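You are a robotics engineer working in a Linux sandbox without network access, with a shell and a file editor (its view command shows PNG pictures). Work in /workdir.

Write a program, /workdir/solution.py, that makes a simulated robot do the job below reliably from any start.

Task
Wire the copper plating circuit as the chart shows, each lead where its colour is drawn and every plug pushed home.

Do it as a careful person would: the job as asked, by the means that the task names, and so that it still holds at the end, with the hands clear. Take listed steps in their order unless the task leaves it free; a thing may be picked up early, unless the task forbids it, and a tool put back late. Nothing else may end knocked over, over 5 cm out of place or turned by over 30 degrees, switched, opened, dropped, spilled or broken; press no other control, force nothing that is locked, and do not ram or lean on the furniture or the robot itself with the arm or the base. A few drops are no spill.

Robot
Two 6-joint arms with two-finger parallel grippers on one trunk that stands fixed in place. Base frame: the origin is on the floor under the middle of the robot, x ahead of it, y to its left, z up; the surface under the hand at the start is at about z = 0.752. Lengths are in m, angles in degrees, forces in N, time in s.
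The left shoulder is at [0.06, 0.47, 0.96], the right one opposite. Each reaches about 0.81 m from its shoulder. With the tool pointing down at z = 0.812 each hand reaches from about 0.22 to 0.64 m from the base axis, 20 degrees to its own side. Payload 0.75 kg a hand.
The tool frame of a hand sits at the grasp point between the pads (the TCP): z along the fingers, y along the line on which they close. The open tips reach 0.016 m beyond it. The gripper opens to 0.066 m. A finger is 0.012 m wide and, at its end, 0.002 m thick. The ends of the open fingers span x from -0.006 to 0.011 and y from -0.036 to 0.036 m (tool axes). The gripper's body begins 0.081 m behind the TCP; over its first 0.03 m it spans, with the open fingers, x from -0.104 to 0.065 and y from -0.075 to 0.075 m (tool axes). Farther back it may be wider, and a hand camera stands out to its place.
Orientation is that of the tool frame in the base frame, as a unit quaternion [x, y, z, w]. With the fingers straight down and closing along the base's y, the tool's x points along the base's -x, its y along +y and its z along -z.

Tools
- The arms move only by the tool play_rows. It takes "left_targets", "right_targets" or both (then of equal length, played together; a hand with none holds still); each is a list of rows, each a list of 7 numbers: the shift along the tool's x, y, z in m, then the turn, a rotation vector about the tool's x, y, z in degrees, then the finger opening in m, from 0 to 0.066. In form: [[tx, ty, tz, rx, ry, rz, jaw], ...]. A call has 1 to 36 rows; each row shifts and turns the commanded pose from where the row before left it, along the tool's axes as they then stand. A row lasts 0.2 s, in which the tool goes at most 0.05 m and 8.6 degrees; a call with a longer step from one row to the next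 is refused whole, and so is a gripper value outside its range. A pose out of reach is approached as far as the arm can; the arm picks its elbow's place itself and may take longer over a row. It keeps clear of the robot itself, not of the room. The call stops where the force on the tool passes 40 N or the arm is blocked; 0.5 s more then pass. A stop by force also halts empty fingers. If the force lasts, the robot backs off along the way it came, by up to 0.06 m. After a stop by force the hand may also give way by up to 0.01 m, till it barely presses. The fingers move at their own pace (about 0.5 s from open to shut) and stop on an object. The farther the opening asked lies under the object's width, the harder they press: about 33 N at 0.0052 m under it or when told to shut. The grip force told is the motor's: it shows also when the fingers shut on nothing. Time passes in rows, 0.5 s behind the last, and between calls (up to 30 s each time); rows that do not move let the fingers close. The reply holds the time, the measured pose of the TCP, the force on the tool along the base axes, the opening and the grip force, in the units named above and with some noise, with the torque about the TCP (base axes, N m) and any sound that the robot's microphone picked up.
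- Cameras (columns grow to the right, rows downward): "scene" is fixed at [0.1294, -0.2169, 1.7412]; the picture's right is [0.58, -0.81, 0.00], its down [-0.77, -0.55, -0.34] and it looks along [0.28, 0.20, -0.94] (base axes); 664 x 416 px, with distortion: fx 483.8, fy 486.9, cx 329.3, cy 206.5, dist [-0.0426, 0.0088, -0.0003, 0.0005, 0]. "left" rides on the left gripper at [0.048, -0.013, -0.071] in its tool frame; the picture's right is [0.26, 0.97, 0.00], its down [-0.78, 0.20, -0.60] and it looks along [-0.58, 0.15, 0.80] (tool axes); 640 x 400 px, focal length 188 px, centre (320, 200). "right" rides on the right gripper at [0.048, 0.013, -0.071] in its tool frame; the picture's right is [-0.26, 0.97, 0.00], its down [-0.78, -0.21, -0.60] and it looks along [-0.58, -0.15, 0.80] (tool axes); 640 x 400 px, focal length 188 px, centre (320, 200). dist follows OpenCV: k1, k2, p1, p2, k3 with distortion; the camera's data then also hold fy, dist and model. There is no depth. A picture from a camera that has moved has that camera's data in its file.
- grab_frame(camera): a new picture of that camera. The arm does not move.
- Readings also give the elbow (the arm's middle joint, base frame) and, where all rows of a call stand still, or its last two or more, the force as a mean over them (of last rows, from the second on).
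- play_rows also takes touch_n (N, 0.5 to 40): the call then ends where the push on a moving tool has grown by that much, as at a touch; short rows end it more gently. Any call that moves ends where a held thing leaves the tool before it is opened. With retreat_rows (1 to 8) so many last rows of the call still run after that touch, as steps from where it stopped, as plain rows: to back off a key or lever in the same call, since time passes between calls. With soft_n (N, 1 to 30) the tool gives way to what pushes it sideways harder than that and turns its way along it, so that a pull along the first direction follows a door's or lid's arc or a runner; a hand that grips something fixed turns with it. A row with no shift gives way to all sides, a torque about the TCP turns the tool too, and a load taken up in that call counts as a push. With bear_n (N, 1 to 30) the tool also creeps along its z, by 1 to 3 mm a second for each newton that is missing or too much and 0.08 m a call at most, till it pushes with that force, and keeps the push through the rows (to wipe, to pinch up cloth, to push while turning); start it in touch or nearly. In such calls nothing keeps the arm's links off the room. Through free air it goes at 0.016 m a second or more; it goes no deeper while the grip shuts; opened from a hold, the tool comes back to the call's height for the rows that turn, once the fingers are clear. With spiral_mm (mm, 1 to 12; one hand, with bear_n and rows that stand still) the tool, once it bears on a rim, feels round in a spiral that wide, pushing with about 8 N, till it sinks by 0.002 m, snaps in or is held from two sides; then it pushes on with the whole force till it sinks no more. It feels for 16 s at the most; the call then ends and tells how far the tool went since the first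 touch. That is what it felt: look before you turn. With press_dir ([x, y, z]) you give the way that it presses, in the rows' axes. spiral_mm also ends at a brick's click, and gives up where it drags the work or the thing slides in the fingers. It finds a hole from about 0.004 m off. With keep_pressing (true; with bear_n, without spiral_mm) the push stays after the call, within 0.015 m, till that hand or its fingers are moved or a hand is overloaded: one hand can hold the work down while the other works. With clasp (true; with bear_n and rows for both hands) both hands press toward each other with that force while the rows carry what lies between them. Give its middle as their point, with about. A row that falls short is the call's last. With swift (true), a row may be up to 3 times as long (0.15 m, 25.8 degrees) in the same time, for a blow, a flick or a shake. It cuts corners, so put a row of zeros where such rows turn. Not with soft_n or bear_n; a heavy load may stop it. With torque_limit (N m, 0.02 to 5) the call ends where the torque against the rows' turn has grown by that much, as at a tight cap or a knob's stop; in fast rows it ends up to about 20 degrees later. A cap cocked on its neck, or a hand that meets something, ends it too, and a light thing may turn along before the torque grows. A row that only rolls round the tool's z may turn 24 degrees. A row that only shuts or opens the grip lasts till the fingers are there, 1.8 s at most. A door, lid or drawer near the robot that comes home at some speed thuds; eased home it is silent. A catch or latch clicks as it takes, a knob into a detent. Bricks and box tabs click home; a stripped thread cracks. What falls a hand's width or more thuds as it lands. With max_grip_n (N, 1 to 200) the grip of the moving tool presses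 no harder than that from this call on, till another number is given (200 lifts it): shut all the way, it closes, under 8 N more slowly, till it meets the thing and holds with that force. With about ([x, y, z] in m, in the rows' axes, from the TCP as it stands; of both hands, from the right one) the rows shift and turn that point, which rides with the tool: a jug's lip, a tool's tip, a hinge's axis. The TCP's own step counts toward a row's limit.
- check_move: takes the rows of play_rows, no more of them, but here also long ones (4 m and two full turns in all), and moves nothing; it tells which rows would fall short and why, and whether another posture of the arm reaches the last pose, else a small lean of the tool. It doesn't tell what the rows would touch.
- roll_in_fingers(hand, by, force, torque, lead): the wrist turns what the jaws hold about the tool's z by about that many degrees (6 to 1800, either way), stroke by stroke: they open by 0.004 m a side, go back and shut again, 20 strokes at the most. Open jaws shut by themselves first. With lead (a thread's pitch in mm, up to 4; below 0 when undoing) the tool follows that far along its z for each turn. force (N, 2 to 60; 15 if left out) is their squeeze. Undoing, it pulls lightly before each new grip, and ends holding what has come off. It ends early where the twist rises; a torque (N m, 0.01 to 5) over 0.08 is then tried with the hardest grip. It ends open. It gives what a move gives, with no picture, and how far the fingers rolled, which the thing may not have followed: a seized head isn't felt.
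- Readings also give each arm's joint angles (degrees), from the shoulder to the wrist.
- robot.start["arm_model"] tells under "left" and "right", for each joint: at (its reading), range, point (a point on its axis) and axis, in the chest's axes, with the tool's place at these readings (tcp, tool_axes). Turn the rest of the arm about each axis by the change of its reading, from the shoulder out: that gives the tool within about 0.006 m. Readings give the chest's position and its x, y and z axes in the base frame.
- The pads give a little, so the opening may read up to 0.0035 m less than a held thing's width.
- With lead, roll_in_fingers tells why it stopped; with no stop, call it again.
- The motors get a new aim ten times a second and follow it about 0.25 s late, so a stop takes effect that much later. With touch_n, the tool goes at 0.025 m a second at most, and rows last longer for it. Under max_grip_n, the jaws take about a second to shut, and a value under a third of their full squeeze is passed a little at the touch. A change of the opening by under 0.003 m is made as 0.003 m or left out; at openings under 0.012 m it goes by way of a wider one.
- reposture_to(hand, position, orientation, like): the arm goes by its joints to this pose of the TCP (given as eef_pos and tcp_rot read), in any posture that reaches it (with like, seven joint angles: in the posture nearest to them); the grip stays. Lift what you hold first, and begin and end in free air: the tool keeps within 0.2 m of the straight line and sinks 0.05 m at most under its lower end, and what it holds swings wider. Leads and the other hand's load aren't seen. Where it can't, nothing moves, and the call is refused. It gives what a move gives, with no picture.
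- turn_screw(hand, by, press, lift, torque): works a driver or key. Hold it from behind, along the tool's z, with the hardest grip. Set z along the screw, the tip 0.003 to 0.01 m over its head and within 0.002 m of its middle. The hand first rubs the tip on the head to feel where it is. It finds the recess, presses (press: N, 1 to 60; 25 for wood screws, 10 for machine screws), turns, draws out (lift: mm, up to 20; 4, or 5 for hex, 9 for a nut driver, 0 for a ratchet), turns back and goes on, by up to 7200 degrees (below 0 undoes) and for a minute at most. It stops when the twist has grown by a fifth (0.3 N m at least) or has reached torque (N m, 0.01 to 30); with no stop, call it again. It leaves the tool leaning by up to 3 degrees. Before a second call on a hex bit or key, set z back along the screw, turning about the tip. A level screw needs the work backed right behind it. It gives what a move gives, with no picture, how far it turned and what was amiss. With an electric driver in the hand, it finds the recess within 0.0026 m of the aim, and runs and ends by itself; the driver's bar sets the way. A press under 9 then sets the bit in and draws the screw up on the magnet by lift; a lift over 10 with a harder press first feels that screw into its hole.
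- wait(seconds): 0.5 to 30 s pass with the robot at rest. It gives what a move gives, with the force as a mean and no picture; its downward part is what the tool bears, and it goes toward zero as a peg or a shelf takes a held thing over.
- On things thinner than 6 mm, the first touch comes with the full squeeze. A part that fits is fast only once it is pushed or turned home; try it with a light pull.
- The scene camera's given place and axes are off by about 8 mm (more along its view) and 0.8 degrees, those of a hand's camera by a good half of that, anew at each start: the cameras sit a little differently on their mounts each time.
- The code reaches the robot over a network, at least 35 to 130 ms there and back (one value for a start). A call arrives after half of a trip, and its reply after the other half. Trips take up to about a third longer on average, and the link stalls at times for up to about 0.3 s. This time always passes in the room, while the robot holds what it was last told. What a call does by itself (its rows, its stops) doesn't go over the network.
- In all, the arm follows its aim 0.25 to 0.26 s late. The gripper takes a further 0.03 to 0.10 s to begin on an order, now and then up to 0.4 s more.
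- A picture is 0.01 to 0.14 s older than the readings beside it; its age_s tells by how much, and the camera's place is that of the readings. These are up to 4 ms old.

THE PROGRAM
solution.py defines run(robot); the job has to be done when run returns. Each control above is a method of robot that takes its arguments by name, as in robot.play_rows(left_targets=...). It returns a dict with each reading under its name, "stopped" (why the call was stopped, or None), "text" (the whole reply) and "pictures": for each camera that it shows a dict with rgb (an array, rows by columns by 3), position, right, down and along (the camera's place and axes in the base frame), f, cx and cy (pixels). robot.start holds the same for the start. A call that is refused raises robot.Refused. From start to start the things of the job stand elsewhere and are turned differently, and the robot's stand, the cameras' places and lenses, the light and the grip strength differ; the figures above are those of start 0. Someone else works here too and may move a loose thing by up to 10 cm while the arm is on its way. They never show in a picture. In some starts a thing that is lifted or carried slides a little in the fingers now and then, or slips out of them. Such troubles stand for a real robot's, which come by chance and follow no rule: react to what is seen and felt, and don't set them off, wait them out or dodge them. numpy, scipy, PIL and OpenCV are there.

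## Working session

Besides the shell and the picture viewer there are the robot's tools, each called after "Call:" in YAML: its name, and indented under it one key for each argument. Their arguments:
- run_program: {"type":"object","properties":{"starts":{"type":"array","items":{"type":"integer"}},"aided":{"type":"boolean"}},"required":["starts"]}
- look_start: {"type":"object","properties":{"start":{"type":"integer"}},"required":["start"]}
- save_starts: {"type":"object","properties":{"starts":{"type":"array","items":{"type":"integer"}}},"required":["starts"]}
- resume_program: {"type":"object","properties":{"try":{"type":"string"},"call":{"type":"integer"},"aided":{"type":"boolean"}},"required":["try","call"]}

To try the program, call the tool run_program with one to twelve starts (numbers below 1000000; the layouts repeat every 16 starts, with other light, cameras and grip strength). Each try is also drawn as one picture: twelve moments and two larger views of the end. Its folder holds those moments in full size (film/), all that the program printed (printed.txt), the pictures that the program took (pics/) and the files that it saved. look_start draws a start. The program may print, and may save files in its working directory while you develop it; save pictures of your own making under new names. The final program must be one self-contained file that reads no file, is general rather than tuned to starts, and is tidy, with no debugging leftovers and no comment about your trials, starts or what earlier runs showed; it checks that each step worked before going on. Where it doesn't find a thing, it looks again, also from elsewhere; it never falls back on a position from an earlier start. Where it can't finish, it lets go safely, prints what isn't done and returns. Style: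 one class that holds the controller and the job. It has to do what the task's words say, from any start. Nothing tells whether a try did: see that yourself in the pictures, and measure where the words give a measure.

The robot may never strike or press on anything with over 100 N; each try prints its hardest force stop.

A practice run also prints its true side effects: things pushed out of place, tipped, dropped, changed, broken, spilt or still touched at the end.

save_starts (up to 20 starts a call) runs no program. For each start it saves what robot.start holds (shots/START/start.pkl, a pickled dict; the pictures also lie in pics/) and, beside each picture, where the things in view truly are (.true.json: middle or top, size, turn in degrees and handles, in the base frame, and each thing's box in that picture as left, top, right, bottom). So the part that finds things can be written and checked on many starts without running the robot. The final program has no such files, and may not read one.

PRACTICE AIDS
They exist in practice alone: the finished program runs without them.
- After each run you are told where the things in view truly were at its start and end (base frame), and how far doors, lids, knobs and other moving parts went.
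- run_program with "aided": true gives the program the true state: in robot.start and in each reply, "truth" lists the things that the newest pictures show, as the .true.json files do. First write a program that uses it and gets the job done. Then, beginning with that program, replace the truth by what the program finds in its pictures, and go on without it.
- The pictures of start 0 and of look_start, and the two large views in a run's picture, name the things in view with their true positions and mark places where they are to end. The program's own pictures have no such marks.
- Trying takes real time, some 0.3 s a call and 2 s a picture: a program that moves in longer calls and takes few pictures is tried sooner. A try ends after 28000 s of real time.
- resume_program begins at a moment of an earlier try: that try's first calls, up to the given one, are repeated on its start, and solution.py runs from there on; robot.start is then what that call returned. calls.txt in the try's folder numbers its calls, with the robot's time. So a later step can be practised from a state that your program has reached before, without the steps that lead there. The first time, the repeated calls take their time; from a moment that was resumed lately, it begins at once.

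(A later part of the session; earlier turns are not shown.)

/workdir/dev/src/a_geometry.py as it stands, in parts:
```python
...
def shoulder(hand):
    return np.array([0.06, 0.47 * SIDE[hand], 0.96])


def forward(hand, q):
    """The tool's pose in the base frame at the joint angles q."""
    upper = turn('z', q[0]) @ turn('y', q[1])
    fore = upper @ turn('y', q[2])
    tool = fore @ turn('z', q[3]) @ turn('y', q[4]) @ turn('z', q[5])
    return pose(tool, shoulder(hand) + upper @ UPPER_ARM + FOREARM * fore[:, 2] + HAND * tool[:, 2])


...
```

Call:
run_program:
  starts: [5]
  aided: true

```text
start 5: the program crashed; ended at 98 s after 93 calls; force stops 0; side effects: pl red plug a is still touched; picture: runs/009_start5/film.png
truly, at the start (base frame, m): red test lead middle [0.48, 0.239, 0.743]; red banana plug middle [0.335, 0.242, 0.747], turned -83.0 degrees; red banana plug middle [0.341, 0.2, 0.747], turned -78.0 degrees; yellow test lead middle [0.427, -0.249, 0.743]; yellow banana plug middle [0.292, -0.195, 0.747], turned -103.0 degrees; yellow banana plug middle [0.282, -0.237, 0.747], turned -103.0 degrees; blue test lead middle [0.46, 0.329, 0.743]; blue banana plug middle [0.31, 0.347, 0.747], turned -97.0 degrees; blue banana plug middle [0.326, 0.3, 0.747], turned -80.0 degrees; black test lead middle [0.485, -0.354, 0.742]; black banana plug middle [0.359, -0.302, 0.747], turned -118.0 degrees; black banana plug middle [0.338, -0.341, 0.747], turned -118.0 degrees; centrifuge rotor middle [0.335, -0.475, 0.761], turned -90.0 degrees
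truly, at the end (base frame, m): red test lead middle [0.497, 0.097, 0.827]; red banana plug middle [0.343, 0.235, 0.807], turned -125.0 degrees; red banana plug middle [0.465, -0.052, 0.81], turned -117.0 degrees; yellow test lead middle [0.427, -0.249, 0.743]; yellow banana plug middle [0.292, -0.195, 0.747], turned -103.0 degrees; yellow banana plug middle [0.282, -0.237, 0.747], turned -103.0 degrees; blue test lead middle [0.46, 0.329, 0.743]; blue banana plug middle [0.31, 0.347, 0.747], turned -97.0 degrees; blue banana plug middle [0.326, 0.3, 0.747], turned -80.0 degrees; black test lead middle [0.485, -0.354, 0.742]; black banana plug middle [0.359, -0.302, 0.747], turned -118.0 degrees; black banana plug middle [0.338, -0.341, 0.747], turned -118.0 degrees; centrifuge rotor middle [0.335, -0.475, 0.761], turned -90.0 degrees; centrifuge lid middle [0.555, -0.475, 0.777], turned -90.0 degrees; red bottle cap middle [0.515, 0.588, 0.76], turned -90.0 degrees; bench centrifuge middle [0.445, -0.675, 0.796], turned -90.0 degrees
.  53.  -4.]
#88 left 2 t 92.6 at [-68.9 229.4  24.2] lag [-0.3 -0.5 -0.3 -0.  -0.2 -0.3] F [-0.6, 0.2, 0.6] w 0.034 0.0   
     miss [-0.9 -0.1 -0.9] [ 0.1  0.  -0.4] q [-38.  31. 106.  -2.  53.  -4.]
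#89 left 2 t 93.6 at [-68.8 230.   25.1] lag [-0.1  0.2 -0.2 -0.4  0.2  0.1] F [-2.7, 2.0, -0.8] w 0.034 0.0   
     miss [-0.8  0.6 -0. ] [-0.1  0.6  0.5] q [-38.  31. 106.  -3.  53.  -4.]
#90 left 2 t 94.6 at [-68.3 228.9  18.4] lag [ 0.1 -0.7 -0.4 -0.4  0.8  0.2] F [-1.5, 1.2, 1.2] w 0.034 0.1   
     miss [-0.4 -0.5  0.8] [ 0.1  0.2 -0. ] q [-38.  32. 106.  -2.  52.  -4.]
#91 left 4 t 96.2 at [-67.3 227.9  17.8] lag [ 0.  -0.8 -0.2 -0.3 -0.1  0.1] F [0.9, -0.2, 7.4] w 0.0122 31.3   
  * expected red [18.5  0.  15.5] ang 80.8 lean -0.0 q 0.00
#92 left 4 t 97.7 at [-67.  228.3  78.1] lag [-0.   1.3  0.3 -0.2 -0.3  0. ] F [-1.0, -0.7, -3.3] w 0.0122 31.0   
     miss [ 0.9 -1.1  1. ] [-0.2 -0.1 -0. ] q [-38.  25. 105.  -2.  61.  -4.]
#93 look 13 left True q 0.37 n 216 s 0.2 [ 0.2  0.3 -0. ] [-0.   0.1 -0.1]
       truth red [-75.5 235.   67. ] yaw -35 tilt 90 ; tool pitch 8.8 held centre [-74.3 233.6  65.9]
  * held red [20.4  0.4 14.1] ang 83.1 lean 1.4 q 0.65
AttributeError: 'NoneType' object has no attribute 'radians'

The above exception was the direct cause of the following exception:

Traceback (most recent call last):
  File "solution.py", line 6, in run
    try: go(c, robot)
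         ~~^^^^^^^^^^
  File "solution.py", line 18, in go
    c.plug_in(arm, name)
    ~~~~~~~~~^^^^^^^^^^^
  File "/workdir/dev/job.py", line 824, in plug_in
    self.travel(arm, self.over(arm, socket + 45 * MM * UP, yaw))
                     ~~~~~~~~~^^^^^^^^^^^^^^^^^^^^^^^^^^^^^^^^^
  File "/workdir/dev/job.py", line 778, in over
    return upright_frame(tip + PIN * UP, yaw) @ inv(arm.held.frame)
           ~~~~~~~~~~~~~^^^^^^^^^^^^^^^^^^^^^
  File "/workdir/dev/job.py", line 550, in upright_frame
    return plug_frame(place, -UP, turn('z', yaw) @ SIDEWAYS)
                                  ~~~~^^^^^^^^^^
  File "/workdir/dev/job.py", line 86, in turn
    c, s = np.cos(np.radians(degrees)), np.sin(np.radians(degrees))
                  ~~~~~~~~~~^^^^^^^^^
TypeError: loop of ufunc does not support argument 0 of type NoneType which has no callable radians method
```

```bash
cd /workdir; cut -c1-220 runs/009_start5/printed.txt | grep -v "^     miss" | head -150
```

```text
CHECKPOINT ammeter + 0
#1 right 10 t 6.1 at [-100.  -360.9  281.9] lag [-0.4  0.5  0.   0.9 -0.2 -0.4] F [3.5, 2.3, 1.7] w 0.066 0.0   
#2 left 9 t 8.5 at [-19.3 258.6 170.1] lag [-0.1 -0.6 -0.6 -0.2  0.3 -0.2] F [0.2, -0.6, 2.6] w 0.066 0.0   
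#3 look 0 left True q 0.60 n 185 s 1.5 [-1.8 -2.   3.3] [-0.   0.2  0.3]
       truth  ; tool pitch 20.1 
  * seen red [-95.9 240.4   6.1] yaw 6.8 pitch -0.1 q 0.67 sh 1.00 like 1.30
  * seen red [-88.9 196.    6.2] yaw 12.7 pitch -0.2 q 0.74 sh 1.00 like 1.30
#4 left 6 t 10.6 at [-66.2 200.3  85. ] lag [ 0.1 -0.9 -0.2  0.1  0.   0.1] F [0.6, -0.5, 2.2] w 0.034 0.1   
#5 look 1 left False q 0.34 n 111 s 0.2 [ 0.9 -0.1 -0.3] [-0.   0.1  0. ]
       truth red [-77.5 200.    7. ] yaw 12 tilt 90 ; tool pitch 32.8 
  * hover 57 red [-88.2 196.5   5.6] yaw 11.8 pitch -0.2 q 0.73 sh 1.00 like 0.00
#6 left 4 t 12.2 at [-62.6 199.9  38.2] lag [-0.  -0.6  0.1 -0.5  0.4 -0.2] F [-4.8, 2.6, 1.8] w 0.034 0.1   
#7 look 2 left False None
       truth red [-83.5 242.    7. ] yaw 7 tilt 90 | red [-77.5 200.    7. ] yaw 12 tilt 90 ; tool pitch 32.9 
  * hover 57 red [-88.7 196.8   4.9] yaw 11.8 pitch -0.2 q 0.71 sh 1.00 like 0.00
#8 left 3 t 13.6 at [-63.2 201.7  21.1] lag [-0.1 -0.6 -0.6 -0.3  0.4  0.1] F [0.3, -0.1, 2.2] w 0.034 0.0   
#9 left 2 t 14.6 at [-65.2 200.6  21.3] lag [-0.1  0.3 -0.6 -0.2  0.2  0.4] F [2.6, -2.0, -0.1] w 0.034 0.0   
#10 left 2 t 15.6 at [-65.5 203.1  20.6] lag [-0.1  0.7 -0.3 -0.2  0.3 -0. ] F [-1.9, 1.1, -0.9] w 0.034 0.0   
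#11 left 2 t 16.6 at [-63.2 200.9  21.7] lag [-0.1  1.   0.  -0.   0.4 -0. ] F [-2.1, 1.5, -1.8] w 0.034 0.1   
#12 left 2 t 17.6 at [-62.6 200.7  14.6] lag [ 0.  -0.9 -0.2 -0.3 -0.2  0.2] F [0.3, 0.6, 2.3] w 0.034 0.2   
#13 left 4 t 19.4 at [-63.4 201.2  13.6] lag [-0.  -0.8 -0.1 -0.2 -0.1  0.2] F [-1.0, 0.5, 2.2] w 0.0122 31.2   
  * expected red [17.1  0.  22.3] ang 57.4 lean 0.0 q 0.00
#14 left 3 t 20.6 at [-63.9 202.6  71.6] lag [ 0.1  1.8  0.2 -0.2  0.1  0.3] F [-0.2, -0.4, -3.5] w 0.0122 31.9   
#15 look 3 left True q 0.38 n 120 s 0.2 [ 0.6  0.1 -0.6] [-0.   0.1  0. ]
       truth red [-83.5 242.    7. ] yaw 7 tilt 90 | red [-78.5 200.   65. ] yaw 11 tilt 92 ; tool pitch 33.1 held centre [-78.8 200.3  62.8]
  * held red [17.4  0.6 20.2] ang 59.7 lean 1.1 q 0.65
#16 left 24 t 26.5 at [ 39.3 -51.7 145.4] lag [ 0.1 -0.5  0.3 -0.3  0.6  0.1] F [-2.3, 5.3, 1.3] w 0.0122 31.1   
#17 look 4 left True q 0.48 n 208 s 0.6 [-2.3 -0.2  0.1] [ 0.  -0.2 -0. ]
       truth red [ 45.5 -57.  131. ] yaw -23 tilt 0 ; tool pitch 59.9 held centre [ 46.4 -58.  132.1]
  * held red [17.3  0.5 20.1] ang 59.3 lean 1.1 q 0.61
#18 left 3 t 28.1 at [ 40.4 -50.1 124. ] lag [-0.  -0.5 -0.3  0.4  0.2 -0.2] F [0.2, -1.3, 1.8] w 0.0122 31.3   
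#19 look 5 left True q 0.42 n 243 s 0.2 [-0.3 -0.1  0.3] [ 0.1  0.  -0. ]
       truth red [ 47.5 -53.  109. ] yaw -24 tilt 1 ; tool pitch 59.2 held centre [ 48.2 -54.1 110.2]
  * held red [17.3  0.5 19.9] ang 59.3 lean 1.1 q 0.61
#20 left 2 t 29.5 at [ 40.7 -48.  109.2] lag [ 0.2 -0.5 -0.  -0.5 -0.1  0.9] F [-2.5, 4.3, 2.2] w 0.0122 30.8   
#21 look 6 left True q 0.40 n 249 s 0.1 [-0.2 -0.4 -0. ] [-0. -0.  0.]
       truth red [ 48.5 -50.   95. ] yaw -23 tilt 1 ; tool pitch 59.1 held centre [ 48.2 -51.6  95.4]
  * held red [17.3  0.5 19.8] ang 59.0 lean 1.1 q 0.62
#22 left 1 t 30.9 at [ 40.  -51.3 109.7] lag [ 0.1 -0.5  0.4  0.1  0.6  0.2] F [-3.8, 5.8, 2.6] w 0.0122 30.9   
#23 left 2 t 31.9 at [ 39.  -51.5 100.7] lag [-0.1 -0.6 -0.3 -0.9  0.3  0.8] F [-2.0, 3.8, 2.1] w 0.0122 30.9   
  * peck [0. 0. 0.] [-1.3 -1.2  0.6] lag [-0.1 -0.6 -0.3 -0.9  0.3  0.8] F [-2.0, 3.8, 2.1] 0.0122
  * press [-0.7 -1.8  0.6] [-0.2 -0.3 -0. ] lag [-0.1 -0.6 -0.4  0.1  0.4 -0.1] F [-0.6, 0.6, 2.7] 0.0122
  * press [-0.6 -1.7  0.5] [-0.  -0.4 -0.1] lag [-0.1 -0.7 -0.5  0.6  0.5 -0.3] F [-0.7, 0.9, 5.5] 0.0122
  * press [-0.6 -1.6  0.5] [ 0.2 -0.4 -0.2] lag [-0.1 -0.8 -0.6  0.8  0.6 -0.2] F [0.3, -1.6, 6.8] 0.0122
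  * press [-0.6 -1.6  0.9] [ 0.2 -0.2 -0.1] lag [-0.1 -0.9 -0.9  0.4  0.6  0.4] F [1.2, -1.0, 9.3] 0.0122
#28 left 2 t 36.1 at [ 38.5 -49.6 100.9] lag [-0.   2.3 -0.6 -0.1  0.2  0.3] F [3.4, -5.3, -5.0] w 0.0122 31.1   
#29 left 1 t 37.0 at [ 40.2 -49.5 108. ] lag [-0.1  2.3 -0.8 -0.8  0.1  1. ] F [3.7, -7.4, -4.1] w 0.0122 30.8   
#30 left 2 t 38.0 at [ 41.5 -48.  100.8] lag [-0.  -0.6 -0.7 -0.6  0.1  0.9] F [-0.4, -0.3, 1.8] w 0.0122 31.3   
  * peck [0.3 1.3 0. ] [1.4 2.7 0.8] lag [-0.  -0.6 -0.7 -0.6  0.1  0.9] F [-0.4, -0.3, 1.8] 0.0122
  * press [1.8 2.5 0.7] [-0.1 -0.2  0. ] lag [-0.  -0.7 -0.8  0.1  0.3  0.4] F [0.1, -0.6, 5.7] 0.0122
  * press [1.8 2.5 0.7] [-0.1 -0.2  0. ] lag [-0.1 -0.8 -0.8  0.4  0.3  0.2] F [1.5, -0.5, 8.2] 0.0122
#33 left 2 t 40.6 at [ 39.8 -45.6 100.9] lag [-0.   2.1 -0.5 -0.1 -0.   0.3] F [4.4, -6.6, -4.7] w 0.0122 30.8   
#34 left 1 t 41.4 at [ 40.7 -50.2 110.3] lag [ 0.3  2.1  0.5 -0.1 -0.2  0.3] F [0.7, -0.7, -3.7] w 0.0122 31.3   
#35 left 2 t 42.4 at [ 40.2 -51.1 102.4] lag [ 0.3 -0.5 -0.1 -0.8 -0.1  1. ] F [-2.5, 5.6, 2.2] w 0.0122 31.1   
  * peck [-0.6  0.3  0. ] [ 0.1 -0.7  2.4] lag [ 0.3 -0.5 -0.1 -0.8 -0.1  1. ] F [-2.5, 5.6, 2.2] 0.0122
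  * press [ 0.  -1.5  1.5] [-0.2 -0.1  0.1] lag [ 0.2 -0.5 -0.3 -0.4 -0.   0.5] F [-0.8, 3.0, 1.8] 0.0122
  * press [-0.2 -1.2  0.7] [ 0.  -0.3  0.1] lag [ 0.1 -0.5 -0.3 -0.1  0.3  0.4] F [-1.6, 3.7, 3.0] 0.0122
  * press [-0.1 -1.6  0.7] [-0.1 -0.2 -0.1] lag [ 0.1 -0.7 -0.4  0.2  0.2  0.1] F [-0.7, 2.4, 3.9] 0.0122
  * press [ 0.  -1.5  0.6] [-0.  -0.4 -0.1] lag [ 0.  -0.8 -0.4  0.8  0.4 -0.3] F [-1.2, 0.4, 5.8] 0.0122
  * press [ 0.  -1.6  0.5] [ 0.1 -0.4 -0.3] lag [-0.  -0.9 -0.5  1.3  0.3 -0.5] F [-0.4, -0.4, 7.7] 0.0122
  * press [ 0.1 -1.3  0.6] [ 0.2 -0.2  0. ] lag [-0.1 -1.  -0.9  0.7  0.6  0.2] F [2.4, -1.2, 7.9] 0.0122
  * press [ 0.1 -1.4  0.6] [-0.1 -0.1  0.1] lag [-0.1 -1.1 -1.   0.9  0.6 -0.1] F [0.1, -2.1, 8.4] 0.0122
#43 left 2 t 49.2 at [ 38.5 -48.9 101. ] lag [-0.   2.  -0.3  0.6  0.1 -0.3] F [3.0, -6.7, -3.9] w 0.0122 30.7   
#44 left 1 t 50.1 at [ 39.4 -49.  107.2] lag [-0.1  2.3 -0.5 -0.5  0.3  0.6] F [4.0, -5.8, -3.2] w 0.0122 30.6   
#45 left 1 t 51.0 at [ 40.  -48.7 100.9] lag [-0.  -0.6 -0.4  0.   0.2 -0.1] F [-0.9, -0.3, 1.1] w 0.0122 30.4   
  * peck [-0.6  1.3  0. ] [-0.1  1.6  0.9] lag [-0.  -0.6 -0.4  0.   0.2 -0.1] F [-0.9, -0.3, 1.1] 0.0122
  * press [ 0.2  2.1 -0.1] [0.  0.2 0. ] lag [ 0.1 -0.7 -0.5 -0.1  0.1  0.1] F [-0.3, -1.0, 3.3] 0.0122
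  * press [-0.8  1.7 -1.6] [ 0.1  0.3 -0. ] lag [ 0.  -0.8 -0.6 -0.4  0.1  0.3] F [0.9, -0.7, 3.3] 0.0122
  * press [-0.7  1.3 -2.5] [-0.   0.1 -0.2] lag [ 0.  -1.  -0.5 -0.3 -0.1  0.3] F [0.3, -1.7, 3.2] 0.0122
  * press [-0.8  1.3 -2.9] [-0.   0.  -0.2] lag [-0.  -1.2 -0.5 -0.1 -0.1  0.2] F [-0.4, 0.1, 5.2] 0.0122
  * press [-0.7  1.2 -4.1] [ 0.1  0.  -0.1] lag [-0.  -1.2 -0.6 -0.1 -0.1  0.3] F [-0.2, -0.2, 6.2] 0.0122
#51 look 7 left True q 0.38 n 231 s 0.0 [-0.  -0.1 -0.1] [-0. -0.  0.]
       truth red [ 46.5 -51.   82. ] yaw -24 tilt 1 ; tool pitch 59.1 held centre [ 46.6 -52.6  82.3]
  * press [-0.8  1.3 -5.1] [-0.  -0.1 -0. ] lag [-0.1 -1.2 -0.6  0.5  0.  -0.3] F [-0.5, -1.4, 5.6] 0.0122
  * press [-1.7  1.9 -7.1] [ 0.2 -0.   0. ] lag [-0.2 -1.3 -0.5  0.4  0.2 -0.1] F [1.6, -2.4, 6.0] 0.0122
  * press [-1.5  2.2 -9.5] [0.4 0.1 0.1] lag [-0.2 -1.4 -0.6 -0.2  0.3  0.6] F [1.2, -1.6, 5.6] 0.0122
  * press [ -1.4   1.5 -10.3] [0.4 0.1 0.1] lag [-0.2 -1.5 -0.7 -1.1  0.4  1.5] F [-4.9, 5.0, 10.5] 0.0122
  * press [ -0.9   0.9 -10.7] [ 0.2 -0.2 -0.2] lag [-0.2 -1.6 -0.8 -0.5  0.4  1.2] F [-3.0, 2.4, 8.8] 0.0122
  * press [ -0.9   1.1 -11.5] [ 0.  -0.1 -0.1] lag [-0.2 -1.8 -0.7 -0.2  0.4  0.9] F [-2.2, 0.9, 11.5] 0.0122
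  * press [ -0.8   1.  -11.6] [-0.  -0.2 -0. ] lag [-0.3 -1.9 -0.8  0.1  0.5  0.6] F [-3.6, 2.5, 12.0] 0.0122
  * press [ -0.6   1.3 -12.2] [ 0.  0. -0.] lag [-0.2 -2.  -0.9 -0.1  0.4  0.9] F [-0.8, 1.1, 10.9] 0.0122
  * press [ -0.4   1.2 -12.4] [-0.  -0.1 -0. ] lag [-0.2 -2.2 -0.9  0.2  0.5  0.7] F [-3.2, 1.8, 13.8] 0.0122
  * press [ -0.3   1.  -12.7] [-0.2 -0.2  0. ] lag [-0.2 -2.3 -1.   0.7  0.5  0.1] F [-3.2, 2.7, 14.4] 0.0122
#62 left 1 t 64.2 at [ 38.9 -49.1  83.5] lag [-0.2 -2.1 -1.1  0.6  0.4  0.4] F [3.5, -5.0, 10.5] w 0.0122 30.8   ['heard: snap']
  * press [ -1.3   1.4 -16.6] [ 0.2  0.1 -0.2] lag [-0.2 -2.1 -1.1  0.6  0.4  0.4] F [3.5, -5.0, 10.5] 0.0122
  * press [ -1.2   1.1 -16.7] [ 0.1  0.  -0.2] lag [-0.2 -2.5 -0.9  0.1  0.3  1.1] F [-4.2, 3.5, 15.6] 0.0122
  * press [ -1.    0.9 -16.8] [-0.  -0.1 -0. ] lag [-0.3 -2.6 -1.   0.3  0.4  0.8] F [-3.7, 1.4, 16.8] 0.0122
  * press [ -0.9   0.8 -16.9] [ 0.  -0.2 -0.1] lag [-0.3 -2.7 -1.1  0.7  0.5  0.6] F [-5.2, 2.9, 17.6] 0.0122
  * press [ -0.8   0.9 -16.9] [ 0.2 -0.3 -0.2] lag [-0.4 -2.9 -1.2  1.   0.6  0.6] F [-1.2, 0.1, 20.0] 0.0122
  * press [ -0.8   0.9 -16.8] [ 0.1 -0.2 -0.1] lag [-0.4 -3.  -1.3  1.   0.7  0.7] F [-1.6, 0.1, 18.1] 0.0122
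  * press [ -0.7   0.9 -16.8] [ 0.1 -0.2 -0.1] lag [-0.4 -3.1 -1.4  1.2  0.8  0.6] F [-0.2, -3.1, 21.3] 0.0122
  * press [ -0.8   0.8 -16.9] [-0.  -0.2 -0. ] lag [-0.5 -3.2 -1.5  1.5  0.9  0.3] F [-1.3, -0.9, 20.2] 0.0122
  * press [ -0.7   0.9 -16.8] [ 0.1 -0.1 -0. ] lag [-0.5 -3.4 -1.7  1.1  0.9  0.9] F [-1.8, -1.6, 22.3] 0.0122
  * press [ -0.7   0.8 -16.9] [-0.  -0.1 -0. ] lag [-0.5 -3.5 -1.8  1.4  1.   0.6] F [-1.8, -3.0, 24.7] 0.0122
  * press [ -0.7   0.9 -16.9] [ 0.1 -0.1 -0.2] lag [-0.5 -3.7 -1.8  1.6  0.9  0.7] F [0.7, -3.4, 25.3] 0.0122
  * press [ -0.6   1.2 -16.7] [ 0.1 -0.  -0.2] lag [-0.4 -3.9 -1.9  1.6  0.7  0.9] F [1.7, -3.3, 24.6] 0.0122
  * press [ -0.6   1.2 -16.7] [-0.1  0.1 -0.1] lag [-0.4 -4.1 -1.9  1.6  0.7  0.8] F [0.9, -4.6, 25.3] 0.0122
  * press [ -0.6   1.3 -16.8] [ 0.  -0.1 -0.3] lag [-0.3 -4.3 -1.8  2.2  0.5  0.4] F [2.5, -7.7, 27.8] 0.0122
#76 look 8 left False q 0.27 n 188 s 0.3 [-0.4  0.3 -0.5] [-0.  -0.1  0.1]
       truth red [ 46.5 -52.   69. ] yaw -25 tilt 1 ; tool pitch 59.1 held centre [ 46.8 -52.4  69.7]
#77 left 3 t 76.7 at [ 39.1 -49.2  83.3] lag [-0.3 -1.2 -0.8 -0.1  0.4  1. ] F [-2.8, -0.9, 8.8] w 0.0122 30.9   
#78 left 3 t 78.2 at [ 40.5 -44.5  74.9] lag [-0.  -0.7 -0.5 -0.2  0.4  1.2] F [-0.2, 0.7, 4.2] w 0.0278 0.2   
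#79 left 4 t 79.6 at [ 13.3 -28.9  96.6] lag [ 0.2  1.9 -0.4 -0.8  0.   0.9] F [2.7, -5.8, -3.3] w 0.0283 0.0   
#80 look 9 left False q 0.30 n 272 s 0.1 [ 0.1 -0.2  0.4] [ 0. -0.  0.]
       truth red [ 46.5 -52.   70. ] yaw -27 tilt 1 ; tool pitch 57.6 
  * standing red [ 47.3 -54.   58.7] yaw 65.7 pitch -89.2 q 0.66 sh 0.77 like 0.00 gap 0.7
CHECKPOINT supply + 80
#81 left 26 t 85.9 at [-16.2 257.8 174.9] lag [ 0.1 -1.  -0.  -0.3 -0.5 -0. ] F [-0.2, -0.4, 1.4] w 0.066 0.0   
#82 look 10 left True q 0.60 n 227 s 0.3 [-0.2 -0.6  0.6] [ 0.  -0.1 -0.1]
       truth  ; tool pitch 19.3 
  * seen red [-84.8 241.    6.3] yaw -32.3 pitch 0.2 q 0.75 sh 1.00 like 1.30
#83 left 8 t 88.5 at [-65.4 229.7  87.9] lag [ 0.4 -0.6 -0.7 -0.5  0.4  0.1] F [0.3, -0.8, 2.7] w 0.034 0.1   
#84 look 11 left True q 0.36 n 199 s 0.2 [ 0.1 -0.1 -0. ] [ 0.2 -0.1 -0. ]
       truth red [-74.5 236.    7. ] yaw -33 tilt 90 ; tool pitch 9.2 
  * hover 81 red [-84.5 241.1   5.9] yaw -33.3 pitch 0.1 q 0.74 sh 1.00 like 0.00
#85 left 4 t 90.2 at [-67.8 229.4  42.4] lag [ 0.3 -0.9 -0.4 -0.5  0.1  0.3] F [0.5, -1.2, 2.9] w 0.034 0.1   
#86 look 12 left True q 0.42 n 96 s 0.4 [-0.2 -0.5 -0.6] [ 0.  -0.1  0.1]
       truth red [-74.5 236.    7. ] yaw -33 tilt 90 | blu [-92.5 300.    7. ] yaw 10 tilt 90 ; tool pitch 8.9 
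  * hover 81 red [-85.3 240.9   6. ] yaw -33.6 pitch -0.0 q 0.69 sh 1.00 like 0.00
#87 left 3 t 91.6 at [-68.3 228.2  24.9] lag [ 0.  -0.9 -0.4 -0.4  0.2  0.1] F [0.9, 0.5, 2.2] w 0.034 0.0   
#88 left 2 t 92.6 at [-68.9 229.4  24.2] lag [-0.3 -0.5 -0.3 -0.  -0.2 -0.3] F [-0.6, 0.2, 0.6] w 0.034 0.0   
#89 left 2 t 93.6 at [-68.8 230.   25.1] lag [-0.1  0.2 -0.2 -0.4  0.2  0.1] F [-2.7, 2.0, -0.8] w 0.034 0.0   
#90 left 2 t 94.6 at [-68.3 228.9  18.4] lag [ 0.1 -0.7 -0.4 -0.4  0.8  0.2] F [-1.5, 1.2, 1.2] w 0.034 0.1   
#91 left 4 t 96.2 at [-67.3 227.9  17.8] lag [ 0.  -0.8 -0.2 -0.3 -0.1  0.1] F [0.9, -0.2, 7.4] w 0.0122 31.3   
  * expected red [18.5  0.  15.5] ang 80.8 lean -0.0 q 0.00
#92 left 4 t 97.7 at [-67.  228.3  78.1] lag [-0.   1.3  0.3 -0.2 -0.3  0. ] F [-1.0, -0.7, -3.3] w 0.0122 31.0   
#93 look 13 left True q 0.37 n 216 s 0.2 [ 0.2  0.3 -0. ] [-0.   0.1 -0.1]
       truth red [-75.5 235.   67. ] yaw -35 tilt 90 ; tool pitch 8.8 held centre [-74.3 233.6  65.9]
  * held red [20.4  0.4 14.1] ang 83.1 lean 1.4 q 0.65
AttributeError: 'NoneType' object has no attribute 'radians'

The above exception was the direct cause of the following exception:

Traceback (most recent call last):
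  File "solution.py", line 6, in run
    try: go(c, robot)
         ~~^^^^^^^^^^
  File "solution.py", line 18, in go
    c.plug_in(arm, name)
    ~~~~~~~~~^^^^^^^^^^^
  File "/workdir/dev/job.py", line 824, in plug_in
    self.travel(arm, self.over(arm, socket + 45 * MM * UP, yaw))
                     ~~~~~~~~~^^^^^^^^^^^^^^^^^^^^^^^^^^^^^^^^^
  File "/workdir/dev/job.py", line 778, in over
    return upright_frame(tip + PIN * UP, yaw) @ inv(arm.held.frame)
           ~~~~~~~~~~~~~^^^^^^^^^^^^^^^^^^^^^
```

```bash
cd /workdir; cat > dev/t16.py <<'E'
import sys,pickle,glob; sys.path.insert(0,'/workdir/dev')
from dbg import *
np.set_printoptions(precision=2)
rows=[]
for f in sorted(glob.glob('runs/*/hist.pkl')):
    H=pickle.load(open(f,'rb'));last={}
    for h in H:
        p=last.get(h['hand']);last[h['hand']]=h
        if p is None or abs(h['r'][h['hand']+'_ft_force'][2])>6 or h['r']['stopped']: continue
        d=h['q']-p['q']
        if np.abs(d).max()>15: continue
        T=forward(h['hand'],h['q']);w=T[:3,3]-.1*T[:3,2]-shoulder(h['hand']);reach=norm(w[:2])
        for j in range(6):
            if abs(d[j])>.6: rows.append((j,np.sign(d[j]),reach,(h['q']-h['qc'])[j],h['hand']=='left',np.sin(np.radians(h['q'][1]+h['q'][2]))))
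R=np.array(rows)
for j in range(6):
    for sg in (1,-1):
      for left in (1,0):
        r=R[(R[:,0]==j)&(R[:,1]==sg)&(R[:,4]==left)]
        if len(r)<4: continue
        c=np.polyfit(r[:,2]-.55,r[:,3],1)
        print(j,sg,'L' if left else 'R',len(r),'mean %.2f sd %.2f'%(r[:,3].mean(),r[:,3].std()),'slope,at.55',c,'res %.2f'%(r[:,3]-np.polyval(c,r[:,2]-.55)).std(),'reach',r[:,2].min().round(2),r[:,2].max().round(2))
E
python3 dev/t16.py
```

```text
Traceback (most recent call last):
  File "/workdir/dev/t16.py", line 8, in <module>
    p=last.get(h['hand']);last[h['hand']]=h
               ~^^^^^^^^
TypeError: tuple indices must be integers or slices, not str
```

View /workdir/runs/009_start5/film.png

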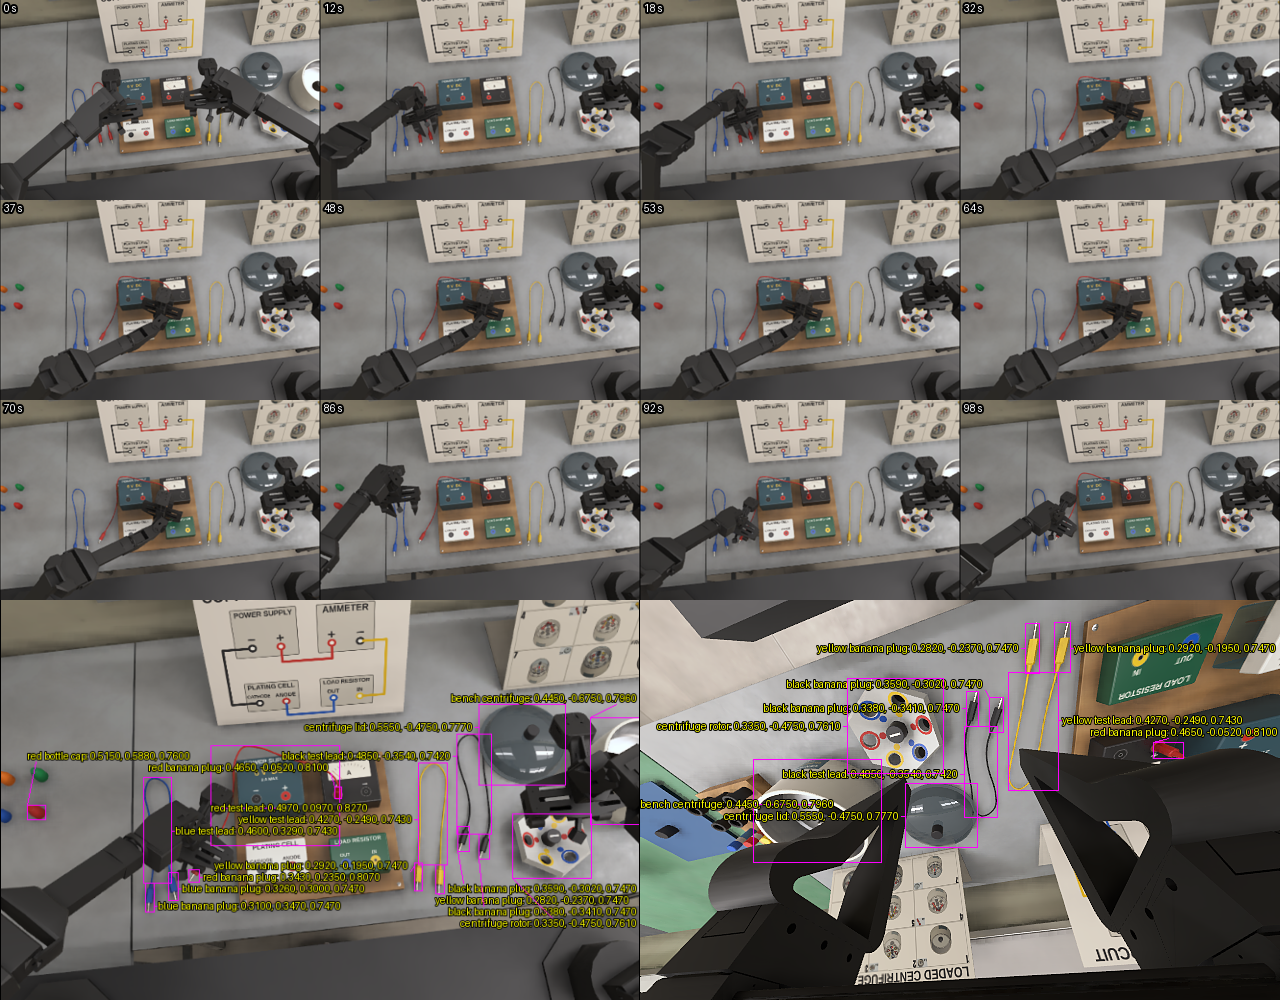

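```bash
cd /workdir; sed -i "s|H=pickle.load(open(f,'rb'));last={}|H=[h for h in pickle.load(open(f,'rb')) if isinstance(h,dict)];last={}|" dev/t16.py; python3 dev/t16.py
```

```text
0 -1 L 4 mean 0.16 sd 0.14 slope,at.55 [0.97 0.22] res 0.13 reach 0.43 0.55
1 1 L 45 mean -0.74 sd 0.15 slope,at.55 [ 1.08 -0.67] res 0.13 reach 0.39 0.58
1 -1 L 37 mean 1.84 sd 0.18 slope,at.55 [3.08 1.98] res 0.13 reach 0.39 0.58
2 1 L 14 mean -0.37 sd 0.20 slope,at.55 [-1.9  -0.49] res 0.17 reach 0.39 0.58
2 -1 L 12 mean 0.34 sd 0.21 slope,at.55 [0.91 0.39] res 0.20 reach 0.39 0.52
3 1 L 61 mean -0.20 sd 0.31 slope,at.55 [ 0.64 -0.18] res 0.31 reach 0.41 0.58
3 -1 L 50 mean -0.07 sd 0.26 slope,at.55 [1.65 0.  ] res 0.26 reach 0.39 0.58
4 1 L 10 mean -0.08 sd 0.16 slope,at.55 [1.41 0.04] res 0.15 reach 0.39 0.55
4 -1 L 24 mean 0.23 sd 0.21 slope,at.55 [-0.38  0.2 ] res 0.21 reach 0.39 0.58
5 1 L 60 mean 0.13 sd 0.31 slope,at.55 [0.84 0.18] res 0.30 reach 0.39 0.58
5 -1 L 72 mean 0.34 sd 0.39 slope,at.55 [0.95 0.37] res 0.39 reach 0.39 0.58
```

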